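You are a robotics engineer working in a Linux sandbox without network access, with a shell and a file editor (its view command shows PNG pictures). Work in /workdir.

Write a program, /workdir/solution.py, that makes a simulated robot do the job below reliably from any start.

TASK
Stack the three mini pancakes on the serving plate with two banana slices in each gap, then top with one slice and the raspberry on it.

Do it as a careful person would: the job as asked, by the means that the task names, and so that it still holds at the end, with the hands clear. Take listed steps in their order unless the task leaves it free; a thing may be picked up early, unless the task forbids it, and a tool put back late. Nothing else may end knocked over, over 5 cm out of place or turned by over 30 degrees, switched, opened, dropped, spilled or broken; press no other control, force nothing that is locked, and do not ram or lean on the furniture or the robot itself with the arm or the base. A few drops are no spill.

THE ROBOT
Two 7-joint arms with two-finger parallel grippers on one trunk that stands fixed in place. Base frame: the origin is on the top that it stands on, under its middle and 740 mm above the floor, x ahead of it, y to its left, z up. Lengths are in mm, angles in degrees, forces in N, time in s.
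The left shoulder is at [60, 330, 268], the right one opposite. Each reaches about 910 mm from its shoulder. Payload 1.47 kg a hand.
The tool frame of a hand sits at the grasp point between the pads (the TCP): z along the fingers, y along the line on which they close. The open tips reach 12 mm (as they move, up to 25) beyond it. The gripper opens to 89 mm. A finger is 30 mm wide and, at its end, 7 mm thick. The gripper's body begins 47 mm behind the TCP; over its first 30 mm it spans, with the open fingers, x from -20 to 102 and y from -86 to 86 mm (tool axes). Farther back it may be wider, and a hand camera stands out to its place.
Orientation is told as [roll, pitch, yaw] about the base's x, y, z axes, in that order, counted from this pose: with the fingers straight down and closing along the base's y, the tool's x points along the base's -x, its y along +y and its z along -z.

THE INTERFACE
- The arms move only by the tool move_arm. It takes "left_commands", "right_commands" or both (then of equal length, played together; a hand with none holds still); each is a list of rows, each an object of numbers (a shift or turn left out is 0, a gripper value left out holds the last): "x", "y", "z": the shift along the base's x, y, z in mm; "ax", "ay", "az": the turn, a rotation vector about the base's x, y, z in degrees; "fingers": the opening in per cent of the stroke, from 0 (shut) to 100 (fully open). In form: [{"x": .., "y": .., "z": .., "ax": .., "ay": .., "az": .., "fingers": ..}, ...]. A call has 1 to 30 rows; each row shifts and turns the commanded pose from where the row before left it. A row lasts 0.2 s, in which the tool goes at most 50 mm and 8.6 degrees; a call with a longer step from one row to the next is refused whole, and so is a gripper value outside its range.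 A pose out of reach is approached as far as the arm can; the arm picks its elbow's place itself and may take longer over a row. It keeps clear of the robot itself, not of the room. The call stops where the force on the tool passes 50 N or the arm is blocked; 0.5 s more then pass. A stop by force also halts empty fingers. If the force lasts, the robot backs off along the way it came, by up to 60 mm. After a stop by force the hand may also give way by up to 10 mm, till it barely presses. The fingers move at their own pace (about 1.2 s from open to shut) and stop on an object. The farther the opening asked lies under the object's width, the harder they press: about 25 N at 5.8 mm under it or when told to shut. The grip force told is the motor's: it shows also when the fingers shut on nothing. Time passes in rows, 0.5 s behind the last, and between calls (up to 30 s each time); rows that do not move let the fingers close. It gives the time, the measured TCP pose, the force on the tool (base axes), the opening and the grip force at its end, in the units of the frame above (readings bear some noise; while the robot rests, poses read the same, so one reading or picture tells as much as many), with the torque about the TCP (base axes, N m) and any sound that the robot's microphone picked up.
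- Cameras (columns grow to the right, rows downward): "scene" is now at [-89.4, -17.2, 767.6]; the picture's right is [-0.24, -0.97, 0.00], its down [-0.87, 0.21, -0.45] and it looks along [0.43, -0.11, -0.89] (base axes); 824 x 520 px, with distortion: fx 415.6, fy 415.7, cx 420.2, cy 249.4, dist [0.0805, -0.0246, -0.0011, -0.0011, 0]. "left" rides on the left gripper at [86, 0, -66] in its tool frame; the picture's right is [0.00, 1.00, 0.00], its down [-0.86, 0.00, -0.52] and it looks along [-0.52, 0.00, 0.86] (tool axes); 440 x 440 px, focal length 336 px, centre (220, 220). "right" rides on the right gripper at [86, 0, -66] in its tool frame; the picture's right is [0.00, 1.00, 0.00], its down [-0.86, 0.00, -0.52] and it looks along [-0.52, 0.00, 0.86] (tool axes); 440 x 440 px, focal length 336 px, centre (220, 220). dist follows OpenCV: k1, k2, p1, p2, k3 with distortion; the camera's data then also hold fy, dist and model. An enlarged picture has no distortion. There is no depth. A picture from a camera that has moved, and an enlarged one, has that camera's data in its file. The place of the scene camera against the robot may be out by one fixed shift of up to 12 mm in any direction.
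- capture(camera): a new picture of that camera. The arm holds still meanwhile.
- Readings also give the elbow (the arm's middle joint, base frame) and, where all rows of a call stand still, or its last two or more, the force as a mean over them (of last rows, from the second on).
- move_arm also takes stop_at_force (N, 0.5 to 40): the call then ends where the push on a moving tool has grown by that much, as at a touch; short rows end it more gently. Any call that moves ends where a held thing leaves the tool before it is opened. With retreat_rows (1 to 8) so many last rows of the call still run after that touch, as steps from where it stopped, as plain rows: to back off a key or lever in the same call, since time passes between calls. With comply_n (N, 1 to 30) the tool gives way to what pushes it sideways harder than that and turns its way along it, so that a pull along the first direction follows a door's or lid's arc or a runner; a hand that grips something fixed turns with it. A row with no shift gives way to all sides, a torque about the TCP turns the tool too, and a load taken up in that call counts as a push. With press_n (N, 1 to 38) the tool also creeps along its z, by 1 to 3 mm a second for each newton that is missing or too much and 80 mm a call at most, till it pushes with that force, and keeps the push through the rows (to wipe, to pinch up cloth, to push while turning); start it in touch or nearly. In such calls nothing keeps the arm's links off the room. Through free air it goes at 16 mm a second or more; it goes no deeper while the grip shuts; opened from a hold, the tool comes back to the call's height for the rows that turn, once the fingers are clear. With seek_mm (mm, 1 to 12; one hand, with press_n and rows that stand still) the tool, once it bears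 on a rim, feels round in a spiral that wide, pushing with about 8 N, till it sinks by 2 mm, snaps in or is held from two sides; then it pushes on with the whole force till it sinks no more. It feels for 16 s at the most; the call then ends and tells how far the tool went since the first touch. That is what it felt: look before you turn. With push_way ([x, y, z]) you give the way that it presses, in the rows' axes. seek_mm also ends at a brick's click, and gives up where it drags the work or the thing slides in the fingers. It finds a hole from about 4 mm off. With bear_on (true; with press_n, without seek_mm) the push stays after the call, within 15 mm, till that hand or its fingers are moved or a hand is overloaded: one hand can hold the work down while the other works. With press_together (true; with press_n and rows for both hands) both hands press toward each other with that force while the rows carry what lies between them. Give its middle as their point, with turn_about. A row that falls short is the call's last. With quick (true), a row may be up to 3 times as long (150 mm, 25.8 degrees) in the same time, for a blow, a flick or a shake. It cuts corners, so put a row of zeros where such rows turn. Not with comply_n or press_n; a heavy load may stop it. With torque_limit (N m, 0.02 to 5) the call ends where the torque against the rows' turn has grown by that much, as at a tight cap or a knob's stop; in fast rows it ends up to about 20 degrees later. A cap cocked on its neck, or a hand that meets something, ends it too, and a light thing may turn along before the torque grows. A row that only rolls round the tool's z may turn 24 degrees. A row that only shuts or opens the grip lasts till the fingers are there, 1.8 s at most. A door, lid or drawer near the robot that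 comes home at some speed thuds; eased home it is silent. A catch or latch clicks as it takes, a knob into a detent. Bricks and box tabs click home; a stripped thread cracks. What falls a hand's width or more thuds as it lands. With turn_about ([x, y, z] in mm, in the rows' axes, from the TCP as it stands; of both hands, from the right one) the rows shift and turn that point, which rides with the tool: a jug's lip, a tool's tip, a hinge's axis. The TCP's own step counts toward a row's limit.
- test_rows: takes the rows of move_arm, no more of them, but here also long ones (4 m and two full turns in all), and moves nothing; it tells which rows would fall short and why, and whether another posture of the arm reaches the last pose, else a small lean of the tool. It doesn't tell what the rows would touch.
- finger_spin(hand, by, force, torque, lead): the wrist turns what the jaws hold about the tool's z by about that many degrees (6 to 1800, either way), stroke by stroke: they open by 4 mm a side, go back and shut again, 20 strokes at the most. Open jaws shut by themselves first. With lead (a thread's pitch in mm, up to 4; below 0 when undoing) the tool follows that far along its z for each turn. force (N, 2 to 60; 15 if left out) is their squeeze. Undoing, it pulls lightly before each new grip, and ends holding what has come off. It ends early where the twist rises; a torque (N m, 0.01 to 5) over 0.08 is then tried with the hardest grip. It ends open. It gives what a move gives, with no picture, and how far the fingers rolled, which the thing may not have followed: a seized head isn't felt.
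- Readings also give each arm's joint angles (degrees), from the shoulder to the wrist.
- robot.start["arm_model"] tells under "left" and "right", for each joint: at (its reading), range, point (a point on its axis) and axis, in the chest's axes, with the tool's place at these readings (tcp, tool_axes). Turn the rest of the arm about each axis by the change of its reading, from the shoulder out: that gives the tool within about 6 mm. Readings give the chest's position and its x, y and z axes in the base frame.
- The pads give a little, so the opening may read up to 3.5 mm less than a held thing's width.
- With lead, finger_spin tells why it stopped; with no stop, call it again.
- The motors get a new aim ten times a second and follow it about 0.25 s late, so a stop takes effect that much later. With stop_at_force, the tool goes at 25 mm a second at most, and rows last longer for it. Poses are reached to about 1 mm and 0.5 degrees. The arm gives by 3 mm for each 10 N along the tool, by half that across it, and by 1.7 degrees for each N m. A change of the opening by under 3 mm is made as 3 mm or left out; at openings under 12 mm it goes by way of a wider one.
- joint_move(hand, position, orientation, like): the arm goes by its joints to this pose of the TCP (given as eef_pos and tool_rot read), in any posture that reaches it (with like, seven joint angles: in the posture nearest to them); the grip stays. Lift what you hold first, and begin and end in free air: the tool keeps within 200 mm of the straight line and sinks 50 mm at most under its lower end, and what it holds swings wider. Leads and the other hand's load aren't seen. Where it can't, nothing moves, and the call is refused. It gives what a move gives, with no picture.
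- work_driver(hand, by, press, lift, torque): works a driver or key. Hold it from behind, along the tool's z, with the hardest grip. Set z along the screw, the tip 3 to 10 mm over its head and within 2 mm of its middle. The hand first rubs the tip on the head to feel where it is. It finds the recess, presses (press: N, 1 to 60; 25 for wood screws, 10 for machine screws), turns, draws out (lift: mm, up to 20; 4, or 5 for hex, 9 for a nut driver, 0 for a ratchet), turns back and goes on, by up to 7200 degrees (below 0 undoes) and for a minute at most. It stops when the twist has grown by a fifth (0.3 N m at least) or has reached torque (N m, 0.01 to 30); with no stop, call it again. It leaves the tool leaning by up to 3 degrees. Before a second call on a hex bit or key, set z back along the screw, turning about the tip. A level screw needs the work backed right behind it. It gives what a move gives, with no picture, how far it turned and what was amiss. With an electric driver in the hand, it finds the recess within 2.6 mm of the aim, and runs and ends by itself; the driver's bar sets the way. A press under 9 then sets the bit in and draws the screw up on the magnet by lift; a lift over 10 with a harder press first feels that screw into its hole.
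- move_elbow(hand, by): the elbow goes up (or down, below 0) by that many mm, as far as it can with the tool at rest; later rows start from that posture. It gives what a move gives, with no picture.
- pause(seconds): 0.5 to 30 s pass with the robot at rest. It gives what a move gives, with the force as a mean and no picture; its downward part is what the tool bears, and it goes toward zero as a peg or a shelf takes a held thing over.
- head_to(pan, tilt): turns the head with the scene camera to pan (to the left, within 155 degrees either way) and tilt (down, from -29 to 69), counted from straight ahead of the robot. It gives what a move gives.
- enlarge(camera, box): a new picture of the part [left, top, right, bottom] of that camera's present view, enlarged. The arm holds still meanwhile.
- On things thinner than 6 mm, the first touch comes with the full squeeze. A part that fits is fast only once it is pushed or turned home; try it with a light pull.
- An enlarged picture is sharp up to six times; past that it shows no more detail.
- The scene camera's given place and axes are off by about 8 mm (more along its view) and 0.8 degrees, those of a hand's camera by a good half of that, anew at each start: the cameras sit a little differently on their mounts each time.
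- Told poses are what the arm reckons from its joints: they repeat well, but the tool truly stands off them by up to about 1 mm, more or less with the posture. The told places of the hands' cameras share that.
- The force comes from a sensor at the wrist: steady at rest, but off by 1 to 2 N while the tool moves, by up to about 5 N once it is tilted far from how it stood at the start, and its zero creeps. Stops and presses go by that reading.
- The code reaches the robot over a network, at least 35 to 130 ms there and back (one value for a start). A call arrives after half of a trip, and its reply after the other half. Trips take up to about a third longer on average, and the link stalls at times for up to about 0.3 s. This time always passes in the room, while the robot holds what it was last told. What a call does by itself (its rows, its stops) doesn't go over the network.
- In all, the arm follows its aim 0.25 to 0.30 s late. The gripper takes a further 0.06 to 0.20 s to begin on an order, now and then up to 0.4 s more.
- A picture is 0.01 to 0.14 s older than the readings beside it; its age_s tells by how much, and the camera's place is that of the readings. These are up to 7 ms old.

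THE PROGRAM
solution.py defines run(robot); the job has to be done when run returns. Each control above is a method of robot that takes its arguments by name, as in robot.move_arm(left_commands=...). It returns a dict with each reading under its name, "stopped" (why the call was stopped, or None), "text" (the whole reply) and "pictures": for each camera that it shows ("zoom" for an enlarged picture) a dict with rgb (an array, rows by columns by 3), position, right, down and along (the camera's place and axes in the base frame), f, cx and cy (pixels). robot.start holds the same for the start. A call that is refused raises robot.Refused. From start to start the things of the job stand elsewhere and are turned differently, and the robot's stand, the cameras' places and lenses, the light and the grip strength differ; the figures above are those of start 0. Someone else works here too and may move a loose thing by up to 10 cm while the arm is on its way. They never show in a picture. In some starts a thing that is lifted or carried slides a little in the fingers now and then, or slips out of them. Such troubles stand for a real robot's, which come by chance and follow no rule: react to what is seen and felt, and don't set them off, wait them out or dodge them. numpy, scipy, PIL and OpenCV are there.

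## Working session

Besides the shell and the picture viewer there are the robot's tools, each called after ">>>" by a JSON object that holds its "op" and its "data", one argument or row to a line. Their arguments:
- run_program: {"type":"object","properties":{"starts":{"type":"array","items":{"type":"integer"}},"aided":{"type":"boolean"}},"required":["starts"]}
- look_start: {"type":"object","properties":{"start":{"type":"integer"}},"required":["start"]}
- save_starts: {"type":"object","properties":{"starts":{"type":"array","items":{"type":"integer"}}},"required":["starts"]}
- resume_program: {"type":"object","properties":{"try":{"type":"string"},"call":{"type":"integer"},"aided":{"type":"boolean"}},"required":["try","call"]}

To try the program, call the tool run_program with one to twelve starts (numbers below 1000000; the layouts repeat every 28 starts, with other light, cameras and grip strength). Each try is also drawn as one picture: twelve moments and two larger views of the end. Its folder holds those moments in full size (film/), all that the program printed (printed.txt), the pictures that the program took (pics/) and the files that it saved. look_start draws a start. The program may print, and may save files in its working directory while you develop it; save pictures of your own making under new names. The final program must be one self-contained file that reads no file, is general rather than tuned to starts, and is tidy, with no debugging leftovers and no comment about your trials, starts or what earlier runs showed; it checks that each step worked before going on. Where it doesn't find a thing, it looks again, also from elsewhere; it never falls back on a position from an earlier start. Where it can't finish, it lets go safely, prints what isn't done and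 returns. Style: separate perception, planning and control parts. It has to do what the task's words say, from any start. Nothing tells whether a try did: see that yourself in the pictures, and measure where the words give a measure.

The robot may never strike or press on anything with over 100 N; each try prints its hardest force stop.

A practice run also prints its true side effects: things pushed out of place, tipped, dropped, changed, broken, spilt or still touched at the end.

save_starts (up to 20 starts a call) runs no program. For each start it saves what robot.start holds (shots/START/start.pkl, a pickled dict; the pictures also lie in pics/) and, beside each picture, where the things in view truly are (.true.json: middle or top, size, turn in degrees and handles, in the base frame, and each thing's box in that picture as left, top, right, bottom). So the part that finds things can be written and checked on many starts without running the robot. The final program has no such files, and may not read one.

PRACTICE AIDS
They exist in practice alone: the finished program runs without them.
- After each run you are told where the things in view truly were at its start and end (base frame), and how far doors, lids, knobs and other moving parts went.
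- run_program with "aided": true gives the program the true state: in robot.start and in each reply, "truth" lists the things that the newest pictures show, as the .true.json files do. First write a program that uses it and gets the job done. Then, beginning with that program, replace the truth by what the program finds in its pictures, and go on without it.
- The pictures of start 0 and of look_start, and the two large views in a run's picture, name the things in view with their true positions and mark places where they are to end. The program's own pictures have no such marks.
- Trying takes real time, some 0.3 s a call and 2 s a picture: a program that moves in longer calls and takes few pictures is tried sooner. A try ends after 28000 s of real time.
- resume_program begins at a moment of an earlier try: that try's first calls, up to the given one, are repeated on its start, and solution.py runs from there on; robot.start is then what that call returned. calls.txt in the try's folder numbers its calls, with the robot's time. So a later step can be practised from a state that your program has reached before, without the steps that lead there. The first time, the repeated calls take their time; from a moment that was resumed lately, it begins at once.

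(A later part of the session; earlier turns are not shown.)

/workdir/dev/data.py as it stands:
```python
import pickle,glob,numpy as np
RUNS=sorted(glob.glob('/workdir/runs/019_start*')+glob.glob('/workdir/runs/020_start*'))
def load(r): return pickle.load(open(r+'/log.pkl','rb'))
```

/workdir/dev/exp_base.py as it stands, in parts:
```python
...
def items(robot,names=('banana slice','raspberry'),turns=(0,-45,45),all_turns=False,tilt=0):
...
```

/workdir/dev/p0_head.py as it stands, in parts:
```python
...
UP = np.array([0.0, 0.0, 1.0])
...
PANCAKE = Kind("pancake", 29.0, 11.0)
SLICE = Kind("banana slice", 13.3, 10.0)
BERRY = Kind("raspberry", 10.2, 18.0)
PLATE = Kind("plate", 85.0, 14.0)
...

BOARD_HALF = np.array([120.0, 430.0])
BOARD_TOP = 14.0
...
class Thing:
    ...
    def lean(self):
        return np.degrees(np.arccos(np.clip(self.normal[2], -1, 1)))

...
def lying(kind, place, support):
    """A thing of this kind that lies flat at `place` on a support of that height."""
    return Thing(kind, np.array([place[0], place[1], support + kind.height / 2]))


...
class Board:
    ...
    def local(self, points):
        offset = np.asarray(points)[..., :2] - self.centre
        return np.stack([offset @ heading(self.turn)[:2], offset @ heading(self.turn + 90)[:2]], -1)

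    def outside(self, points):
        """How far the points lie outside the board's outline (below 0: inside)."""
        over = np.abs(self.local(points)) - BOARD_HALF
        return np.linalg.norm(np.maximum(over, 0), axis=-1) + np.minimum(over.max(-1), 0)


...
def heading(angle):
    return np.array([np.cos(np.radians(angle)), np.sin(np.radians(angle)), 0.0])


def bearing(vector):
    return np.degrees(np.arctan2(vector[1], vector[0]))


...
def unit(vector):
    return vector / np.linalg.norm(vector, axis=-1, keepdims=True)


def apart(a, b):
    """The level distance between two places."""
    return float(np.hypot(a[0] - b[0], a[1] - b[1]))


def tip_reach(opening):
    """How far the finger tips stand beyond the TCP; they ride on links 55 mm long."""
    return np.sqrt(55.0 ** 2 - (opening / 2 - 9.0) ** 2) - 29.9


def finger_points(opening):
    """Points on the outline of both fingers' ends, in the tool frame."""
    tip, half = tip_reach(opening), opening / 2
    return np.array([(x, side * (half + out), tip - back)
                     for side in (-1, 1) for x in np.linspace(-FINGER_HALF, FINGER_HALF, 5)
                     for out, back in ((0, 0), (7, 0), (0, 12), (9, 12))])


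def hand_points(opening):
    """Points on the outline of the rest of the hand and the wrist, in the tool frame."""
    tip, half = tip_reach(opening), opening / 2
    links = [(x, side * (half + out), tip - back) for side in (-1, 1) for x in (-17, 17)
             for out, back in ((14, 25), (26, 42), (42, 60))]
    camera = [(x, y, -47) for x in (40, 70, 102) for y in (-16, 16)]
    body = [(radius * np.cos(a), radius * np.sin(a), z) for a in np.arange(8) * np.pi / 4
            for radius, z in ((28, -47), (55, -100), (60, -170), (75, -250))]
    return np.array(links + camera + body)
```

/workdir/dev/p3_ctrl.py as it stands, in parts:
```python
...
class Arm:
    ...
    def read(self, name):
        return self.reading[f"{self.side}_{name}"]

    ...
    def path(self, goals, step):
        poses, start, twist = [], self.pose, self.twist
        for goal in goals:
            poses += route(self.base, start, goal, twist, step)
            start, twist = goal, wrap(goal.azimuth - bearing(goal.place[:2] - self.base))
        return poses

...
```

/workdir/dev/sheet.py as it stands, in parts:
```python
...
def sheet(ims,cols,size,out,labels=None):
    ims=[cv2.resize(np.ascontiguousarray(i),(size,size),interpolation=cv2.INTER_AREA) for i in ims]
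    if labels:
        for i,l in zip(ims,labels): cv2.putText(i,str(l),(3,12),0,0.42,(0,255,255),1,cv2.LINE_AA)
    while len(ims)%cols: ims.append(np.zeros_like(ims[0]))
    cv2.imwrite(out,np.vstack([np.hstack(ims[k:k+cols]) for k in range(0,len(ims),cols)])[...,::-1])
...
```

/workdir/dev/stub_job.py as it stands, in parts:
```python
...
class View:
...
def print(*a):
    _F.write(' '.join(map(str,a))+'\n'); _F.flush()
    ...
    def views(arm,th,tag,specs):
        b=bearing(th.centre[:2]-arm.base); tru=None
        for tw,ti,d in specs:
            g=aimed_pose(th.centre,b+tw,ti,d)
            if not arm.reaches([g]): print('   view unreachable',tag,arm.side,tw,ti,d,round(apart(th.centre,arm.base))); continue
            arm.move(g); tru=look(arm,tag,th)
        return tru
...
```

View /workdir/view/a.png

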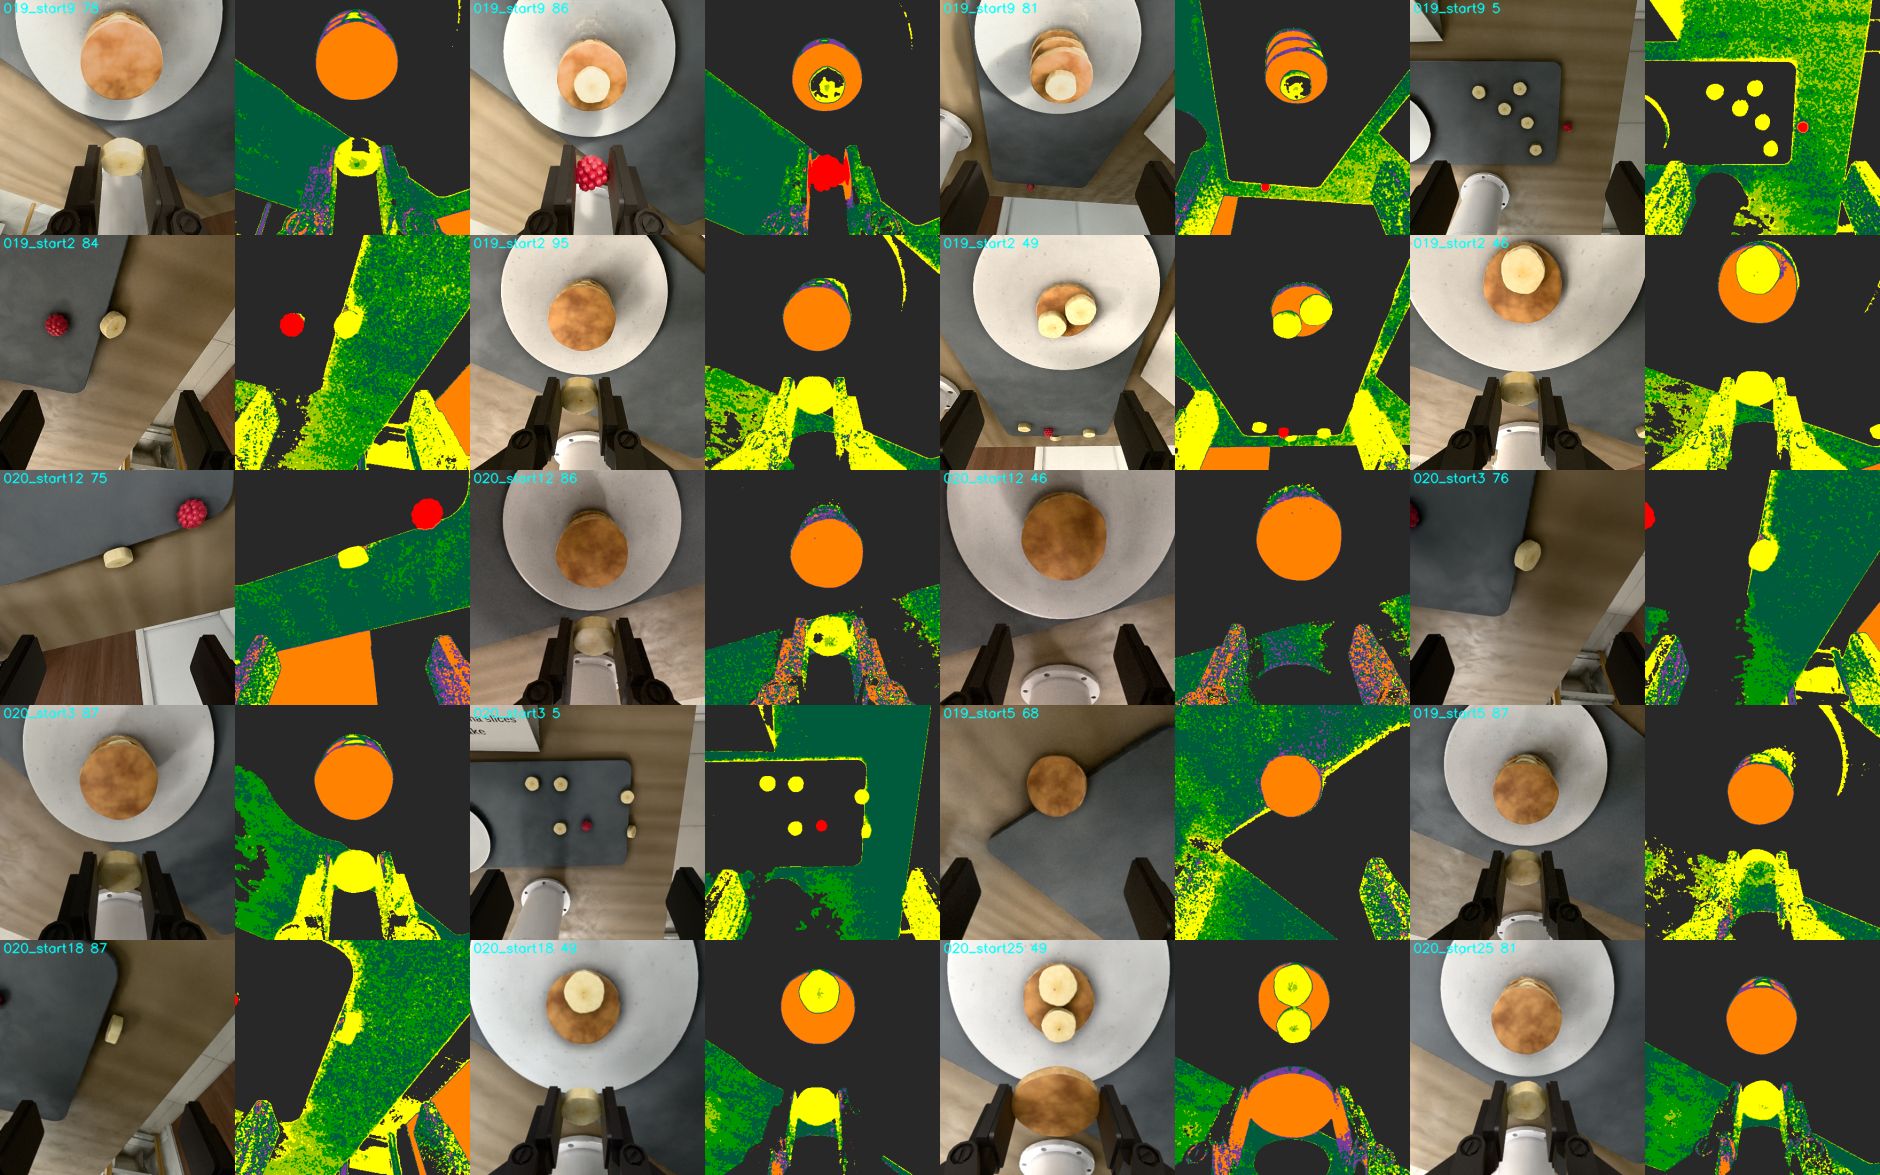

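```bash
cd /workdir; python3 - <<'E'
import sys; sys.path.insert(0,'dev')
from data import *
for r in RUNS[:7]:
    L=load(r)
    for s in('left','right'):
        LL=[l for l in L if l['side']==s]
        A=np.vstack([np.c_[l['axes'],np.eye(3)] for l in LL]); b=np.concatenate([np.array(l['pic']['position'])-l['place'] for l in LL])
        x=np.linalg.lstsq(A,b,rcond=None)[0]; x3=np.linalg.lstsq(A[:,:3],b,rcond=None)[0]
        e=(b-A[:,:3]@x3).reshape(-1,3)
        print(r[-8:],s,x.round(1),(b-A@x).std().round(2),e.std().round(2))
L=load(RUNS[1]); LL=[l for l in L if l['side']=='right']
P=np.array([l['axes'].T@(l['pic']['position']-l['place']) for l in LL]); P-=P.mean(0)
for l,p in list(zip(LL,P))[9:40]: print(l['tag'],p.round(1),l['pic']['age_s'],l['place'])
E
```

```text
_start18 left [ 86.4  -0.1 -65.8  -0.3   1.    0.1] 0.25 0.42
_start18 right [ 86.3   0.1 -66.2   0.1  -0.7   1.1] 0.19 0.32
9_start2 left [ 86.4  -0.  -66.3   0.4  -0.9  -0.4] 0.26 0.43
9_start2 right [ 86.4   0.  -66.3  -0.    0.7   0.9] 0.21 0.35
9_start5 left [ 86.4   0.1 -66.1   0.6   0.6  -0.2] 0.18 0.31
9_start5 right [ 83.9  -0.  -62.2  -0.6  -0.3   0.7] 0.22 0.31
9_start9 left [ 86.6   0.1 -66.6  -0.7   0.3  -0.6] 0.24 0.37
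9_start9 right [ 86.5   0.  -66.2   0.5  -0.3   0.9] 0.21 0.32
_start12 left [ 86.3  -0.  -66.3  -0.5  -0.4  -0.4] 0.25 0.33
_start12 right [ 86.5  -0.  -66.3   0.5   0.1   0.7] 0.23 0.3
_start15 left [ 86.4   0.1 -66.5   0.8   0.1  -0.5] 0.21 0.31
_start15 right [ 86.4   0.  -66.1  -0.5   0.2   0.9] 0.19 0.28
_start18 left [ 86.5   0.  -66.2  -0.3   1.1  -0.4] 0.21 0.45
_start18 right [ 86.4   0.1 -66.3  -0.   -0.7   1. ] 0.23 0.36
high [ 0.7  0.  -0.1] 0.049 [219.6  57.3 137.4]
low [ 0.5  0.2 -0.2] 0.023 [218.8  58.9  69. ]
down [ 0.6  0.2 -0.3] 0.041 [218.9  57.8  37. ]
lift [ 0.6 -0.1 -0.1] 0.029 [218.2  57.7  76.6]
over [ 0.2 -0.  -0.1] 0.045 [ 268.8 -197.5   84.5]
after [ 0.6 -0.1 -0. ] 0.045 [ 268.4 -198.1   84.9]
inspect [ 0.6 -0.3  0. ] 0.043 [ 273.8 -195.4  127.4]
inspect [-0.8  0.2 -0.1] 0.03 [ 311.1 -170.9  120.4]
high [-0.4 -0.2  0.2] 0.027 [ 370.3 -340.9  140.6]
low [-0.8  0.4 -0.3] 0.044 [ 370.6 -340.7   72.3]
down [-0.5  0.2  0.1] 0.049 [ 369.7 -340.4   39.8]
lift [-0.4  0.2  0.3] 0.035 [ 369.8 -340.5   80.6]
over [ 0.3 -0.1 -0.2] 0.026 [ 295.7 -181.7   98.3]
after [ 0.5 -0.2  0.3] 0.041 [ 295.3 -180.6   99.2]
inspect [ 0.6 -0.1  0. ] 0.039 [ 287.9 -186.6  138.4]
inspect [ 0.6  0.5 -0.4] 0.053 [ 325.7 -161.9  130.1]
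high [-0.2 -0.2 -0.3] 0.029 [ 210.2 -361.7  142.4]
low [-0.5 -0.2  0.3] 0.047 [ 210.7 -361.6   74.9]
down [ 0.  -0.1  0.4] 0.036 [ 210.7 -361.6   56.8]
lift [-0.3 -0.1 -0.1] 0.023 [ 210.9 -362.4   82.7]
over [ 0.3  0.1 -0.2] 0.032 [ 268.3 -195.6  115.2]
after [ 0.4 -0.3 -0.7] 0.03 [ 267.6 -197.   115.4]
inspect [ 0.6 -0.1  0.1] 0.05 [ 261.3 -201.1  138.2]
inspect [-0.7  0.   0.5] 0.051 [ 300.4 -176.6  130.8]
high [-0.3 -0.3 -0. ] 0.044 [ 210.9 -361.9  143.5]
low [-0.3 -0.4 -0.1] 0.028 [ 211.1 -362.    74.3]
down [-0.4  0.  -0.1] 0.043 [ 210.9 -362.    42.9]
lift [-0.2 -0.1 -0.1] 0.025 [ 210.6 -361.5   82.8]
over [-0.1  0.3 -0. ] 0.041 [ 268.6 -196.   101.5]
after [0.2 0.2 0.5] 0.026 [ 268.6 -196.7  101.5]
inspect [ 0.3 -0.3 -0. ] 0.034 [ 260.5 -201.9  137.7]
```

```bash
cd /workdir; cat > dev/p1_see.py <<'E'

# ======================================================================================
# Perception
# ======================================================================================

EDGE_STEP = 0.3             # the least drop in likeness that counts as a thing's edge
EDGE_COUNT = 48             # places round an outline where its edge is looked for
SPOKES = np.array([heading(angle)[:2] for angle in np.arange(0, 360, 3.75)])


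@dataclass
class Mount:
    """How a camera sits on its hand, in the tool frame, and how it shows white."""
    position: np.ndarray
    axes: np.ndarray
    white: np.ndarray = field(default_factory=lambda: np.zeros(3))

    def adjusted(self, change):
        return replace(self, position=self.position + change[:3],
                       axes=Rotation.from_rotvec(np.radians(change[3:6])).as_matrix() @ self.axes)


class View:
    """A hand camera's picture, with the pose and the opening of the hand that took it."""

    def __init__(self, picture, place, axes, opening, mount):
        self.rgb = cv2.GaussianBlur(np.asarray(picture["rgb"], np.float32), (0, 0), 0.8)
        self.focal, self.middle = picture["f"], np.array([picture["cx"], picture["cy"]]) - 0.5
        self.place, self.axes, self.opening, self.mount = place, axes, opening, mount
        self.clear = np.ones(self.rgb.shape[:2], np.uint8)
        fingers = np.vstack([finger_points(opening), link_points(opening)])
        for side in (-1, 1):
            corners = self.project(fingers[fingers[:, 1] * side > 0] @ axes.T + place)
            cv2.fillConvexPoly(self.clear, cv2.convexHull(corners.astype(np.int32)), 0)
        self.clear = cv2.erode(self.clear, np.ones((13, 13), np.uint8)).astype(np.float32)

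    @property
    def eye(self):
        return self.place + self.axes @ self.mount.position

    def project(self, points, mount=None):
        mount = mount or self.mount
        seen = ((points - self.place) @ self.axes - mount.position) @ mount.axes
        return self.middle + self.focal * seen[..., :2] / np.maximum(seen[..., 2:], 1.0)

    def on_level(self, pixels, height):
        """Where the sight lines of the pixels meet that height."""
        flat = (np.asarray(pixels, float) - self.middle) / self.focal
        rays = np.concatenate([flat, np.ones_like(flat[..., :1])], -1) @ (self.axes @ self.mount.axes).T
        return self.eye + rays * (height - self.eye[2]) / np.minimum(rays[..., 2:], -1e-3)

    def sees(self, points):
        return sample(self.clear, self.project(points)) > 0.5

    def colours(self):
        """Redness, yellowness and brightness of each pixel, as logarithms."""
        logs = np.log(self.rgb + 8.0) - self.mount.white.astype(np.float32)
        return logs[..., 0] - logs[..., 1], logs[..., 1] - logs[..., 2], logs.mean(-1)

    def likeness(self, kind):
        """A picture in which things of that kind stand out by about 1 from all else."""
        red, yellow, light = self.colours()
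        orange = red - 0.23 * yellow
        if kind is PLATE:
            return np.exp(light) / 110.0 - 2.0 * np.maximum(yellow, 0.0)
        if kind is SLICE:
            return light + 4.0 * np.minimum(yellow, 0.25) - 5.0 * np.clip(orange, 0.0, 0.3)
        lit = np.clip((light - 3.4) / 0.4, 0.0, 1.0)
        if kind is PANCAKE:
            return lit * np.clip((np.minimum(orange, yellow) - 0.09) / 0.12, 0.0, 1.0)
        return np.clip((red - yellow - 0.1) / 0.4, 0.0, 1.0)


def sample(image, pixels):
    """The image's values at a list or a grid of pixels; NaN outside."""
    grid = np.asarray(pixels, np.float32)
    values = cv2.remap(image, grid.reshape((1,) * (3 - grid.ndim) + grid.shape), None, cv2.INTER_LINEAR,
                       borderMode=cv2.BORDER_CONSTANT, borderValue=np.nan)
    return values.reshape(grid.shape[:-1])


def level_grid(low, high, step, height):
    x, y = np.meshgrid(np.arange(low[0], high[0], step), np.arange(low[1], high[1], step), indexing="ij")
    return np.stack([x, y, np.full_like(x, height)], -1)


def from_above(view, image, grid):
    """The image laid out on a level grid; NaN where the view doesn't show it."""
    return np.where(view.sees(grid), sample(image, view.project(grid)), np.nan)


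def shape(thing, eye):
    """Points whose outline is that of the part of the thing that has its kind's colour."""
    kind = thing.kind
    normal = thing.normal if thing.normal @ (eye - thing.centre) > 0 else -thing.normal
    if kind is BERRY:
        normal = unit(eye - thing.centre)
    across = unit(np.cross(normal, [0.6, 0.8, 0.0] if abs(normal[2]) > 0.5 else UP))
    rim = SPOKES @ np.array([across, np.cross(normal, across)])
    return np.vstack([thing.centre + rim * radius + normal * height for radius, height in RIMS[kind]])


def trace(view, image, points, reach, past_fingers):
    """Looks for the edge along the points' outline. Gives the edge's pixels and outward
    directions, and the number of places at which it should have shown."""
    hull = cv2.convexHull(view.project(points).astype(np.float32))[:, 0]
    hull = np.vstack([hull, hull[:1]])
    run = np.append(0.0, np.cumsum(np.linalg.norm(np.diff(hull, axis=0), axis=1)))
    marks = np.linspace(0.0, run[-1], EDGE_COUNT, endpoint=False)
    outline = np.column_stack([np.interp(marks, run, hull[:, k]) for k in (0, 1)])
    along = unit(np.roll(outline, -1, 0) - np.roll(outline, 1, 0) + 1e-9)
    outward = np.column_stack([along[:, 1], -along[:, 0]])
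    offsets = np.arange(-int(reach) - 4, int(reach) + 5)
    lines = outline[:, None] + outward[:, None] * offsets[:, None]
    profiles = sample(image, lines)
    if past_fingers:
        profiles[~(sample(view.clear, lines) > 0.5)] = np.nan
    drops = ndimage.correlate1d(profiles, np.array([2, 3, 2, 0, -2, -3, -2]) / 7.0, axis=1)[:, 3:-3]
    offsets = offsets[3:-3]
    shown = np.isfinite(drops[:, len(offsets) // 2])
    drops = np.nan_to_num(drops)
    best = 1 + np.argmax((drops * (1.0 - 0.4 * (offsets / reach) ** 2))[:, 1:-1], axis=1)
    before, peak, after = (drops[np.arange(EDGE_COUNT), best + k] for k in (-1, 0, 1))
    found = shown & (peak > EDGE_STEP) & (peak >= np.maximum(before, after))
    offset = offsets[best] + (after - before) / np.maximum(2 * (2 * peak - before - after), 1e-6)
    return (outline + outward * offset[:, None])[found], outward[found], int(shown.sum())


def misfit(pixels, edges):
    """How far the outline of the pixels stands outside each point of the edge."""
    points, outward, _ = edges
    return (pixels @ outward.T).max(0) - (points * outward).sum(1)


@dataclass
class Match:
    """A thing as fitted to views: the share of its outline that showed where it should."""
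    thing: Thing
    support: float


def fit(views, make, spread, reach, past_fingers=True):
    """Fits the thing `make(change)` to the views. `spread` tells how large each part of the
    change may well be, and `reach` how many mm from the first outline the edge may lie."""
    change = np.zeros(len(spread))
    kind = make(change).kind
    images = [view.likeness(kind) for view in views]
    for width in (reach, reach / 2, reach / 4, 0.0):
        thing = make(change)
        scales = [view.focal / np.linalg.norm(thing.centre - view.eye) for view in views]
        edges = [trace(view, image, shape(thing, view.eye), max(width * scale, 4.0), past_fingers)
                 for view, image, scale in zip(views, images, scales)]

        def errors(trial):
            moved = make(trial)
            return np.concatenate([misfit(view.project(shape(moved, view.eye)), edge) / scale
                                   for view, edge, scale in zip(views, edges, scales)] + [trial / spread])

        change = least_squares(errors, change, loss="cauchy", f_scale=max(width / 4, 0.7), x_scale=spread,
                               max_nfev=12, ftol=1e-4).x
    shown = max(sum(edge[2] for edge in edges), EDGE_COUNT / 2)
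    return Match(make(change), float((np.abs(errors(change)[:-len(spread)]) < 1.3).sum() / shown))


def fit_level(views, thing, reach):
    """Fits a thing's place, its height and lean being known."""
    return fit(views, lambda change: replace(thing, centre=thing.centre + np.append(change, 0.0)),
               np.full(2, 30.0), reach)


def fit_free(views, thing, reach):
    """Fits a thing's place, height and lean."""
    across = unit(np.cross(thing.normal, [0.6, 0.8, 0.1]))
    ways = np.array([across, np.cross(thing.normal, across)])

    def make(change):
        normal = UP if thing.kind is BERRY else unit(thing.normal + change[3:] @ ways)
        return Thing(thing.kind, thing.centre + change[:3], normal * np.copysign(1.0, normal[2]))

    return fit(views, make, np.array([30.0, 30.0, 30.0, 1.0, 1.0]), reach)


def find_plate(views):
    """The plate as the place that is most evenly brighter within its radius than outside."""
    step = 4.0
    grid = level_grid(*WORK_AREA, step, BOARD_TOP + PLATE.height)
    sums, counts = np.zeros(grid.shape[:2]), np.zeros(grid.shape[:2])
    for view in views:
        image = from_above(view, view.likeness(PLATE), grid)
        for spoke in SPOKES[::4]:
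            inner, outer = (ndimage.shift(image, -np.round(spoke * (PLATE.radius + band) / step), order=0, cval=np.nan)
                            for band in (-11.0, 11.0))
            sums += np.nan_to_num(np.clip(inner - outer, -0.5, 0.5))
            counts += np.isfinite(inner - outer)
    scores = sums / (counts + 8.0)
    best = np.unravel_index(np.argmax(scores), scores.shape)
    if scores[best] < 0.25:
        return None
    return fit_level(views, lying(PLATE, grid[best], BOARD_TOP), 14.0).thing


def calibrate(views, plate):
    """Finds how the views' camera truly sits, from pictures of the empty plate.
    Gives that mount and the plate's match."""
    mount, change = views[0].mount, np.zeros(8)
    spread = np.array([3.0, 3.0, 3.0, 0.3, 0.3, 0.3, 30.0, 30.0])
    images = [view.likeness(PLATE) for view in views]

    def rim(trial):
        return shape(replace(plate, centre=plate.centre + np.append(trial[6:], 0.0)), views[0].eye)

    for reach in (28.0, 10.0, 4.0):
        for view in views:
            view.mount = mount.adjusted(change)
        edges = [trace(view, image, rim(change), reach, True) for view, image in zip(views, images)]

        def errors(trial):
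            points, tried = rim(trial), mount.adjusted(trial)
            return np.concatenate([misfit(view.project(points, tried), edge) for view, edge in zip(views, edges)]
                                  + [2.0 * trial / spread])

        change = least_squares(errors, change, loss="soft_l1", f_scale=1.5, x_scale=spread).x
    plate = replace(plate, centre=plate.centre + np.append(change[6:], 0.0))
    dish = plate.centre + np.pad(SPOKES, ((0, 0), (0, 1))) * PLATE.radius * 0.6
    tones = np.array([np.concatenate([sample(view.rgb[..., k].copy(), view.project(dish)) for view in views])
                      for k in range(3)]).T
    white = np.log(np.nanmedian(tones[tones.max(1) <= max(np.nanpercentile(tones.max(1), 40), 235)], 0) + 8.0)
    support = (np.abs(errors(change)[:-8]) < 2.0).sum() / max(sum(edge[2] for edge in edges), 1)
    return replace(mount.adjusted(change), white=white - white.mean()), Match(plate, float(support))


def find_board(views):
    """The board as the outline that best parts grey from the warm wood round it."""
    grid = level_grid(*WORK_AREA, 2.0, BOARD_TOP)
    warmths = [from_above(view, np.clip(sum(view.colours()[:2]), -0.05, 0.25), grid) for view in views]
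    warmth = np.fmax.reduce(warmths)
    sides = [(np.array(out), np.linspace(-0.85, 0.85, 30)[:, None] * BOARD_HALF * np.abs(out[::-1]) + BOARD_HALF * out)
             for out in ((1, 0), (-1, 0), (0, 1), (0, -1))]
    inner_to_outer = [(np.repeat([out], len(line), 0), line) for out, line in sides]
    outward, outline = (np.vstack(part) for part in zip(*inner_to_outer))
    best, span = np.array([*np.mean(WORK_AREA, 0), 0.0]), np.array([140.0, 320.0, 12.0])
    for step in (10.0, 3.0, 1.0):
        centres = level_grid(best[:2] - span[:2], best[:2] + span[:2] + step / 2, step, 0.0)[..., :2].reshape(-1, 1, 2)
        options = []
        for turn in best[2] + np.arange(-span[2], span[2] + step / 16, step / 8):
            axes = np.array([heading(turn)[:2], heading(turn + 90)[:2]])
            outer, inner = (sample(warmth, ((centres + (outline + outward * band) @ axes - WORK_AREA[0]) / 2.0)[..., ::-1])
                            for band in (step + 0.5, -step - 0.5))
            scores = np.nan_to_num(outer - inner).mean(1)
            options.append((scores.max(), *centres[np.argmax(scores), 0], turn))
        score, *best = max(options)
        best, span = np.array(best), np.array([2 * step, 2 * step, step / 4])
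        if step == 10.0 and score < 0.1:
            return None
    return Board(best[:2], best[2])


def spot(view, kind, height, low, high):
    """The places between two corners, at that height, where a patch of the kind's colour
    and about its size shows."""
    grid = level_grid(np.subtract(low, 2 * kind.width), np.add(high, 2 * kind.width), 1.0, height)
    image = from_above(view, view.likeness(kind), grid)
    shown = np.isfinite(image)
    if not shown.any():
        return []
    image = np.where(shown, image, np.nanmin(image)).astype(np.float32)
    side = int(1.6 * kind.width) | 1
    patches = cv2.morphologyEx(image, cv2.MORPH_TOPHAT, np.ones((side, side), np.uint8)) > 0.4
    if kind is SLICE:
        red, yellow, _ = view.colours()
        patches &= from_above(view, np.minimum(yellow - 0.05, 0.08 - red + 0.23 * yellow), grid) > 0
    patches = ndimage.binary_fill_holes(patches)
    depth = cv2.distanceTransform(patches.astype(np.uint8), cv2.DIST_L2, 5)
    places = []
    while depth.max() > 0.3 * kind.radius and len(places) < 30:
        middle = grid[np.unravel_index(np.argmax(depth), depth.shape)]
        part = (np.linalg.norm(grid - middle, axis=-1) < 1.4 * kind.radius) & (depth > 0)
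        if part.sum() > 0.3 * np.pi * kind.radius ** 2:
            places.append(grid[part].mean(0))
        depth[part] = 0.0
    return [place for place in places if np.all(place[:2] > low) and np.all(place[:2] < high)]
E
python3 - <<'E'
s=open('/workdir/dev/p0_head.py').read()
s=s.replace('''def hand_points(opening):
    """Points on the outline of the rest of the hand and the wrist, in the tool frame."""
    tip, half = tip_reach(opening), opening / 2
    links = [(x, side * (half + out), tip - back) for side in (-1, 1) for x in (-17, 17)
             for out, back in ((14, 25), (26, 42), (42, 60))]
''','''def link_points(opening):
    """Points on the outline of the links that carry the fingers, in the tool frame."""
    tip, half = tip_reach(opening), opening / 2
    return np.array([(x, side * (half + out), tip - back) for side in (-1, 1) for x in (-17, 17)
                     for out, back in ((14, 25), (26, 42), (42, 60), (0, 42))])


def hand_points(opening):
    """Points on the outline of the rest of the hand and the wrist, in the tool frame."""
''').replace("return np.array(links + camera + body)","return np.vstack([link_points(opening), camera, body])")
s=s.replace('''BOARD_HALF =''','''# Circles, as (radius, height above the middle), that outline what a camera tells apart by colour.
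RIMS = {PANCAKE: [(28.6, 5.3)], SLICE: [(13.2, 4.6), (13.2, -4.6)], BERRY: [(10.0, 0.0)], PLATE: [(85.0, 7.0)]}

WORK_AREA = np.array([[70.0, -740.0], [560.0, 740.0]])
BOARD_HALF =''')
open('/workdir/dev/p0_head.py','w').write(s)
E
cat > dev/lib.py <<'E'
import sys,time; sys.path.insert(0,'/workdir/dev')
from data import *; from sheet import sheet
for p in ('p0_head','p1_see','p2_plan'): exec(compile(open(f'/workdir/dev/{p}.py').read(),p,'exec'),globals())
KN={'mini pancake':PANCAKE,'banana slice':SLICE,'raspberry':BERRY,'serving plate':PLATE}
def told(l):
    p=l['pic']; return Mount(l['axes'].T@(np.array(p['position'])-l['place']),l['axes'].T@np.column_stack([p['right'],p['down'],p['along']]))
def V(l,m): return View(l['pic'],l['place'],l['axes'],l['opening'],m[l['side']])
def setup(L,verbose=False):
    m={s:told([l for l in L if l['side']==s][0]) for s in('left','right')}
    sv=[l for l in L if l['tag']=='survey']; t0=time.process_time()
    plate=find_plate([V(l,m) for l in sv]); t1=time.process_time()
    tp=[t for l in L for t in l['truth'] if t['name']=='serving plate'][0]['centre']
    if verbose: print('plate',(plate.centre-tp).round(1),round(t1-t0,1),end=' | ')
    for s in m:
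        m0=m[s]; m[s],mt=calibrate([V(l,m) for l in L if l['tag']=='calib' and l['side']==s],plate)
        if verbose: print(s,(m[s].position-m0.position).round(1),np.degrees(Rotation.from_matrix(m[s].axes@m0.axes.T).as_rotvec()).round(2),(mt.thing.centre-tp)[:2].round(1),round(mt.support,2),end=' | ')
    t2=time.process_time(); board=find_board([V(l,m) for l in sv]); tb=[t for l in L for t in l['truth'] if t['name']=='plating board'][0]
    if verbose: print('board',board.centre-tb['centre'][:2],round(board.turn-tb['yaw']-90,1),round(t2-t1,1),round(time.process_time()-t2,1))
    return m,mt.thing,board
def draw(view,things,col=(0,255,0),im=None,k=1):
    if im is None:
        im=cv2.resize(view.rgb.clip(0,255).astype(np.uint8),None,fx=k,fy=k)
    for t in things:
        h=cv2.convexHull((((view.project(shape(t,view.eye))+.5)*k-.5)*16).astype(np.int32)); cv2.polylines(im,[h],True,col,1,cv2.LINE_AA,4)
    return im
E
cat > dev/t1.py <<'E'
from lib import *
C={}
for r in RUNS:
    L=load(r); print(r[-8:],end=' '); m,p,b=setup(L,True); C[r]=({s:(x.position,x.axes,x.white) for s,x in m.items()},p.centre,b.centre,b.turn)
pickle.dump(C,open('/workdir/view/cal.pkl','wb'))
ims=[]
for i in (0,8,19,20,21,27,28,29,30,102,103,104):
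    v=V(L[i],m); im=v.rgb.clip(0,255).astype(np.uint8).copy(); cs,_=cv2.findContours((v.clear<.5).astype(np.uint8),cv2.RETR_LIST,cv2.CHAIN_APPROX_NONE); cv2.drawContours(im,cs,-1,(0,255,0)); ims.append(draw(v,[p],(255,0,0),im))
sheet(ims,4,440,'/workdir/view/a.png')
E
cd dev; python3 t1.py
```

```text
_start18 plate [-2.6  4.   0. ] 0.2 | left [-8.9  3.   9.3] [-0.25  0.16 -0.21] [ 0.  -0.2] 0.18 | right [2.2 5.5 0.7] [0.55 0.17 0.03] [-0.6 -0.4] 0.2 | board [-1. -1.] -0.4 0.2 0.4
9_start2 plate [-5.4  5.2  0. ] 0.2 | left [ 1.3  0.3 -4.9] [0.02 0.22 0.02] [ 0.5 -0.3] 0.13 | right [ 3.4  6.  -4. ] [0.03 0.65 0.01] [ 0.5 -0.1] 0.12 | board [-1.  0.] 0.5 0.1 0.4
9_start5 plate [-7.6  1.7  0. ] 0.2 | left [-5.   4.1  4. ] [ 0.06 -0.23  0.05] [ 0.  -0.4] 0.1 | right [12.8  3.5 -9.5] [ 0.28 -0.13  0.08] [0.1 0. ] 0.12 | board [0. 2.] -0.4 0.1 0.3
9_start9 plate [ 1.9 -1.   0. ] 0.2 | left [ 0.5 10.8 -7.3] [-0.06  0.03 -0.06] [-0.5 -0.4] 0.44 | right [-3.6 -4.3  8.7] [-0.41 -0.31 -0.1 ] [ 0.2 -0.3] 0.58 | board [-2. -2.] -0.4 0.2 0.4
_start12 plate [-4.2 -5.7  0. ] 0.2 | left [ 2.4 -5.1  5.5] [-0.03 -0.1   0.02] [ 0.1 -0.1] 0.12 | right [-0.9 -0.5  9. ] [-0.1  -0.48  0.02] [ 0.7 -0.5] 0.12 | board [-1.  3.] -0.5 0.1 0.3
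_start15 plate [ 0.7 -1.9  0. ] 0.2 | left [-4.5  2.3  1.1] [-0.21 -0.23  0.01] [-0.3  0.1] 0.46 | right [-0.9 -2.3 -0.4] [-0.06  0.06 -0.  ] [-0.1 -0.4] 0.63 | board [0. 1.] 0.0 0.2 0.4
_start18 plate [-3.7  3.8  0. ] 0.2 | left [-9.3  3.5  8.8] [-0.28  0.22 -0.06] [-0.2 -0.1] 0.18 | right [1.8 5.3 0.8] [0.5  0.34 0.03] [-0.5 -0.4] 0.16 | board [-2. -1.] -0.4 0.1 0.4
_start25 plate [0.2 0.1 0. ] 0.2 | left [ 3.6 -2.1  1.1] [0.15 0.1  0.01] [-0.3  0.4] 0.98 | right [ 1.7  1.2 -0.4] [ 0.22 -0.1   0.04] [-0.   0.5] 0.97 | board [0. 1.] 0.4 0.1 0.3
0_start3 plate [0.3 1.1 0. ] 0.2 | left [-2.3  1.5 -2.2] [0.19 0.49 0.17] [-0.3  1.3] 0.92 | right [-4.4 -0.2 13. ] [-0.24 -0.27 -0.01] [-0.4  0.2] 0.89 | board [-1.  0.] 0.1 0.1 0.3
0_start7 plate [0.2 3.6 0. ] 0.2 | left [ 6.7 -1.6 -6. ] [0.64 0.24 0.13] [-0.1  0.1] 0.27 | right [-6.1  1.1  2.1] [-0.4   0.63 -0.06] [ 0. -0.] 0.28 | board [0. 1.] -0.1 0.1 0.3
```

View /workdir/view/a.png

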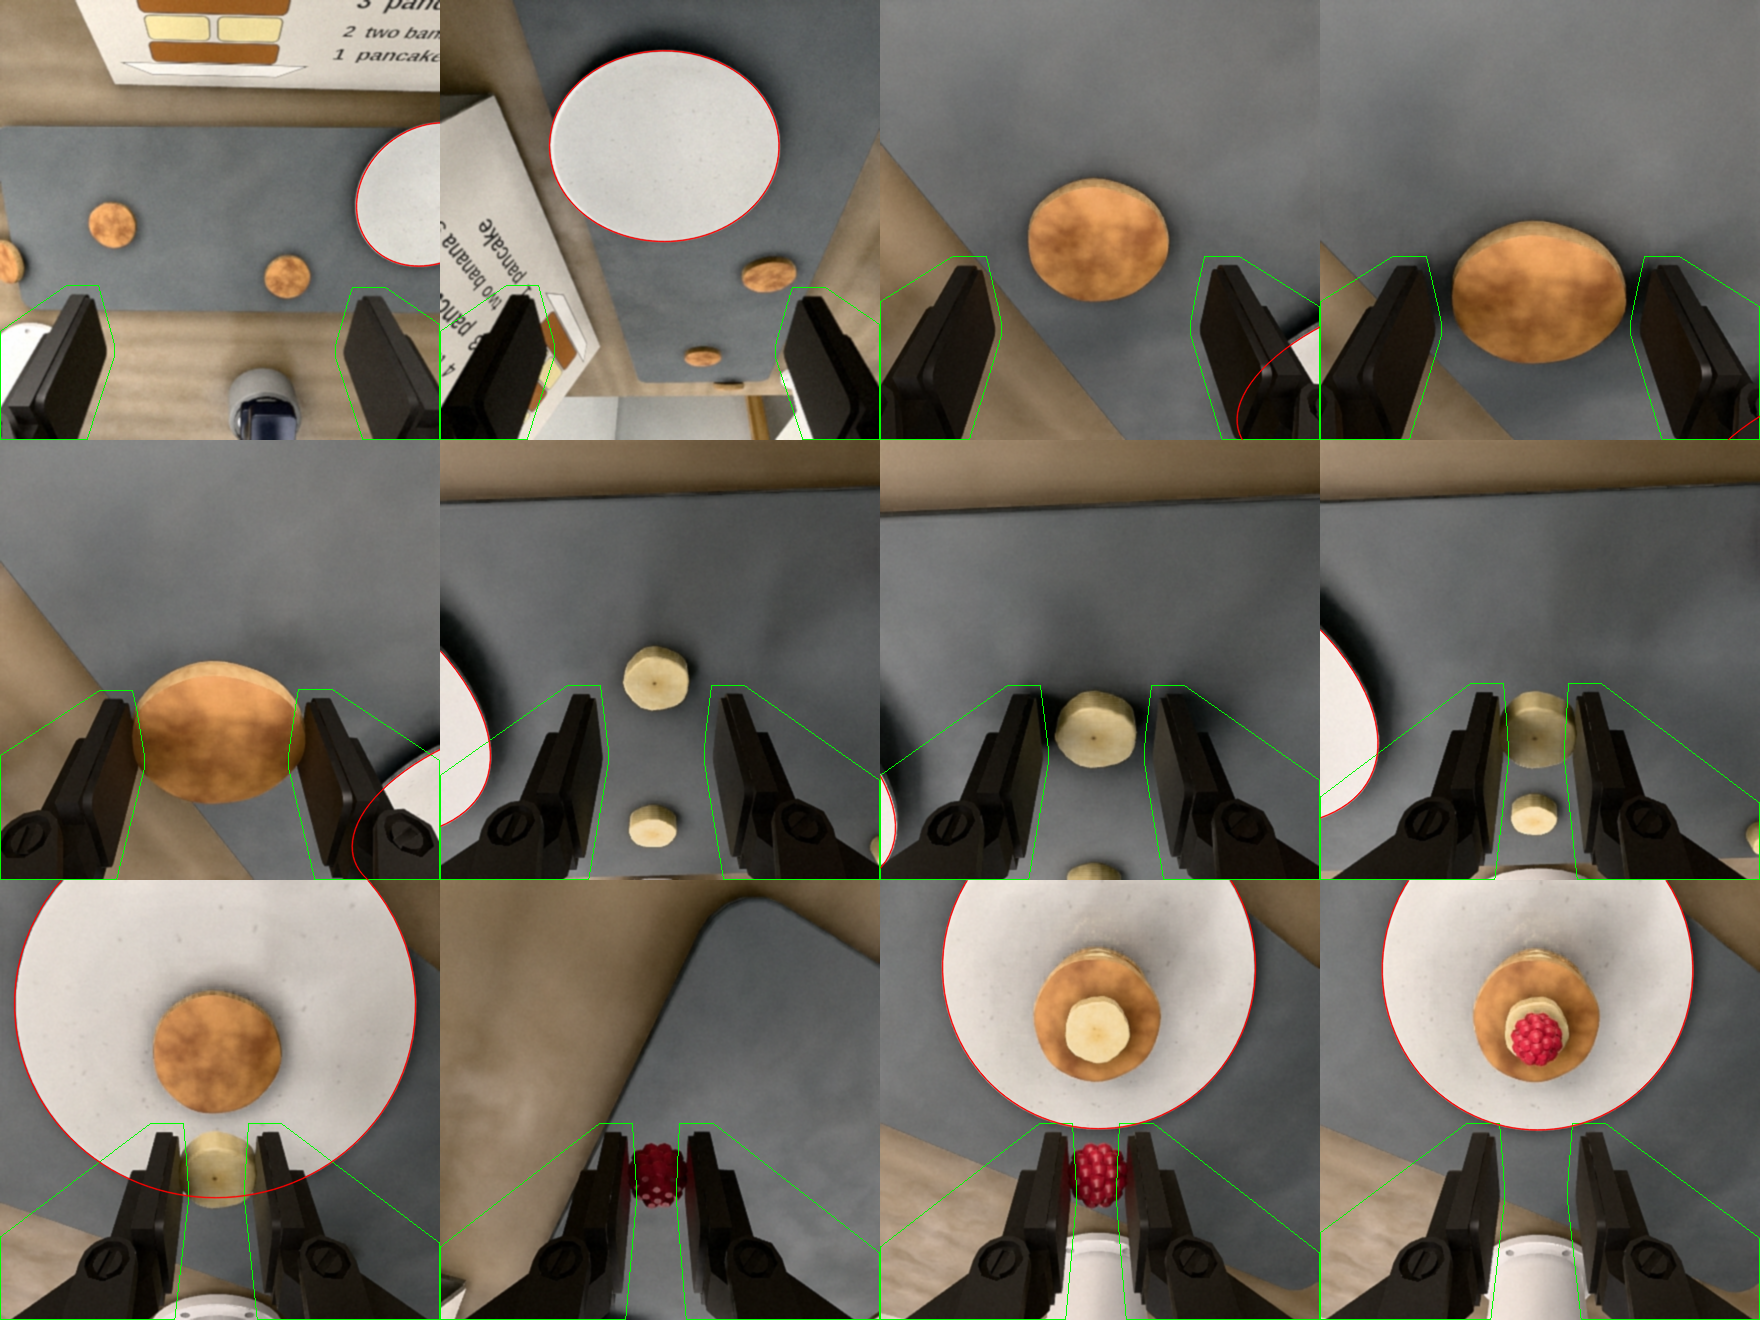

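```bash
cd /workdir/dev; python3 - <<'E'
s=open('p1_see.py').read()
s=s.replace('''    plate = replace(plate, centre=plate.centre + np.append(change[6:], 0.0))
    dish''','''    support = (np.abs(errors(change)[:-8]) < 2.0).sum() / max(sum(edge[2] for edge in edges), 1)
    plate = replace(plate, centre=plate.centre + np.append(change[6:], 0.0))
    dish''').replace('''    support = (np.abs(errors(change)[:-8]) < 2.0).sum() / max(sum(edge[2] for edge in edges), 1)
    return replace''','''    return replace''').replace("spread = np.array([3.0, 3.0, 3.0, 0.3, 0.3, 0.3, 30.0, 30.0])","spread = np.array([6.0, 6.0, 6.0, 0.4, 0.4, 0.4, 30.0, 30.0])").replace("for reach in (28.0, 10.0, 4.0):","for reach in (40.0, 14.0, 4.0):")
open('p1_see.py','w').write(s)
E
cat >> lib.py <<'E'
def cal(r):
    m,p,c,t=pickle.load(open('/workdir/view/cal.pkl','rb'))[r]; return {s:Mount(*x) for s,x in m.items()},Thing(PLATE,p),Board(c,t)
def true_thing(t,board):
    th=Thing(KN[t['name']],np.array(t['centre'],float))
    a=min(t['tilt'],180-t['tilt'])
    if a>8 and th.kind is not BERRY:
        l=board.local(th.centre); o=np.abs(l)-BOARD_HALF; k=np.argmax(o)
        d=heading(board.turn+90*k)*np.sign(l[k]); th.normal=d*np.sin(np.radians(a))+UP*np.cos(np.radians(a))
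    elif th.kind is PANCAKE and th.centre[2]<26: th.centre[2]-=.5
    return th
def item(l,board):
    n={'pancake':'mini pancake'}.get(l['item'][0],l['item'][0])
    return true_thing(min((t for t in l['truth'] if t['name']==n),key=lambda t:np.linalg.norm(t['centre']-l['item'][1])),board)
E
cat > t2.py <<'E'
from lib import *
R={}; bad=[]; rng=np.random.default_rng(0); tt=[]
for r in RUNS:
    L=load(r); m,p,b=cal(r)
    for i,l in enumerate(L):
        if l['tag'] not in('high','low','down','after','inspect'): continue
        th=item(l,b)
        if th.lean>0 or apart(th.centre,l['item'][1])>15: continue
        v=V(l,m); t0=time.process_time(); mt=fit_level([v],replace(th,centre=th.centre+[*rng.uniform(-3,3,2),0]),8); tt.append(time.process_time()-t0)
        e=mt.thing.centre-th.centre; az=bearing(l['axes'][:,1])+90
        sc=v.focal/np.linalg.norm(th.centre-v.eye); ed=trace(v,v.likeness(th.kind),shape(mt.thing,v.eye),5,True); res=misfit(v.project(shape(mt.thing,v.eye)),ed)/sc
        R.setdefault((th.kind.name,l['tag']),[]).append([e@heading(az),e@heading(az+90),mt.support,np.median(res),res.std()])
        if np.linalg.norm(e)>2.5 or mt.support<.6: bad.append((draw(v,[th],(255,0,0),draw(v,[mt.thing])),f"{r[-7:]} {i} {l['tag']} {e[:2].round(1)} {mt.support:.2f}"))
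for k,v in sorted(R.items()): v=np.array(v); print(k,len(v),v.mean(0).round(2),v.std(0).round(2),v[:,2].min().round(2))
print(len(bad),np.mean(tt)); sheet([b[0] for b in bad[:20]],5,360,'/workdir/view/a.png',[b[1] for b in bad[:20]])
E
python3 t1.py | cut -c1-210; python3 t2.py
```

```text
_start18 plate [-2.6  4.   0. ] 0.2 | left [-9.   3.   9.3] [-0.22  0.18 -0.29] [ 0.  -0.2] 0.99 | right [2.2 5.6 0.7] [0.58 0.18 0.03] [-0.6 -0.4] 0.89 | board [-1. -1.] -0.4 0.2 0.4
9_start2 plate [-5.4  5.2  0. ] 0.2 | left [ 1.3  0.2 -4.9] [0.01 0.23 0.03] [ 0.5 -0.3] 0.96 | right [ 3.4  6.1 -4. ] [0.04 0.65 0.01] [ 0.5 -0.1] 0.97 | board [-1.  0.] 0.5 0.2 0.4
9_start5 plate [-7.6  1.7  0. ] 0.2 | left [-5.   4.3  4. ] [ 0.09 -0.24  0.08] [-0.  -0.4] 0.95 | right [12.9  3.7 -9.4] [ 0.32 -0.15  0.1 ] [0.1 0. ] 0.95 | board [0. 2.] -0.4 0.2 0.3
9_start9 plate [ 1.9 -1.   0. ] 0.2 | left [ 0.5 10.8 -7.3] [-0.05  0.03 -0.09] [-0.5 -0.4] 0.92 | right [-3.5 -4.6  8.9] [-0.44 -0.34 -0.16] [ 0.2 -0.3] 0.95 | board [-2. -2.] -0.4 0.2 0.3
_start12 plate [-4.2 -5.7  0. ] 0.2 | left [ 2.5 -5.2  5.6] [-0.06 -0.12  0.01] [ 0.1 -0.1] 0.92 | right [-0.7 -0.6  9.1] [-0.14 -0.52  0.07] [ 0.7 -0.6] 0.95 | board [-1.  3.] -0.5 0.1 0.3
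_start15 plate [ 0.7 -1.9  0. ] 0.2 | left [-4.4  2.3  1.1] [-0.22 -0.24  0.03] [-0.3  0.1] 0.95 | right [-1.  -2.5 -0.5] [-0.1   0.09 -0.  ] [-0.1 -0.4] 0.92 | board [0. 1.] 0.0 0.2 0.3
_start18 plate [-3.7  3.8  0. ] 0.2 | left [-9.4  3.5  8.8] [-0.28  0.24 -0.07] [-0.2 -0.1] 0.98 | right [1.7 5.5 0.8] [0.55 0.34 0.01] [-0.5 -0.4] 0.9 | board [-1. -1.] -0.4 0.2 0.3
_start25 plate [0.2 0.1 0. ] 0.2 | left [ 3.6 -2.2  1.1] [ 0.15  0.09 -0.02] [-0.3  0.4] 0.97 | right [ 1.9  1.4 -0.3] [ 0.25 -0.14  0.04] [0.  0.5] 0.98 | board [0. 1.] 0.4 0.1 0.3
0_start3 plate [0.3 1.1 0. ] 0.2 | left [-2.6  1.6 -2.3] [0.18 0.56 0.28] [-0.3  1.3] 0.93 | right [-4.4 -0.4 13. ] [-0.28 -0.27  0.02] [-0.4  0.2] 0.97 | board [-1.  0.] 0.1 0.1 0.3
0_start7 plate [0.2 3.6 0. ] 0.2 | left [ 6.7 -1.6 -6. ] [0.64 0.25 0.16] [-0.1  0.1] 0.95 | right [-6.3  1.1  2. ] [-0.4   0.67 -0.06] [ 0. -0.] 0.99 | board [0. 1.] -0.1 0.2 0.3
('banana slice', 'after') 54 [-0.43 -0.12  0.83 -0.24  0.3 ] [0.71 0.52 0.09 0.15 0.09] 0.5
('banana slice', 'down') 51 [-0.49 -0.01  0.82 -0.27  0.27] [1.09 0.62 0.06 0.08 0.06] 0.69
('banana slice', 'high') 52 [-0.49  0.08  0.77 -0.55  0.39] [0.71 0.63 0.11 0.08 0.12] 0.56
('banana slice', 'inspect') 98 [-0.35 -0.03  0.86 -0.29  0.31] [0.68 0.38 0.06 0.18 0.06] 0.62
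('banana slice', 'low') 51 [-0.49 -0.05  0.81 -0.4   0.3 ] [0.93 0.58 0.07 0.07 0.06] 0.62
('pancake', 'after') 31 [-0.55 -0.06  0.47  0.28  0.71] [0.53 0.99 0.07 0.14 0.11] 0.31
('pancake', 'down') 30 [ 0.81 -0.07  0.49  0.3   0.62] [0.59 1.07 0.09 0.16 0.08] 0.38
('pancake', 'high') 31 [ 0.49 -0.14  0.83  0.47  0.38] [0.45 0.49 0.06 0.14 0.06] 0.69
('pancake', 'inspect') 58 [-0.07 -0.04  0.54  0.55  0.69] [0.46 0.78 0.08 0.14 0.11] 0.4
('pancake', 'low') 30 [ 0.62 -0.13  0.61  0.52  0.52] [0.65 0.62 0.09 0.14 0.09] 0.4
('raspberry', 'after') 9 [ 0.26 -0.3   0.83 -0.12  0.39] [1.38 0.68 0.09 0.09 0.19] 0.65
('raspberry', 'down') 9 [ 2.25 -0.21  0.66 -0.39  0.49] [2.94 0.57 0.04 0.11 0.05] 0.6
('raspberry', 'high') 9 [ 1.06 -0.16  0.54 -0.48  0.92] [2.34 0.91 0.11 0.21 0.14] 0.4
('raspberry', 'inspect') 18 [ 0.33 -0.41  0.88 -0.14  0.33] [1.5  0.77 0.07 0.12 0.15] 0.69
('raspberry', 'low') 9 [ 1.83 -0.42  0.64 -0.27  0.66] [2.16 0.46 0.06 0.15 0.08] 0.56
155 0.012615243675925933
```

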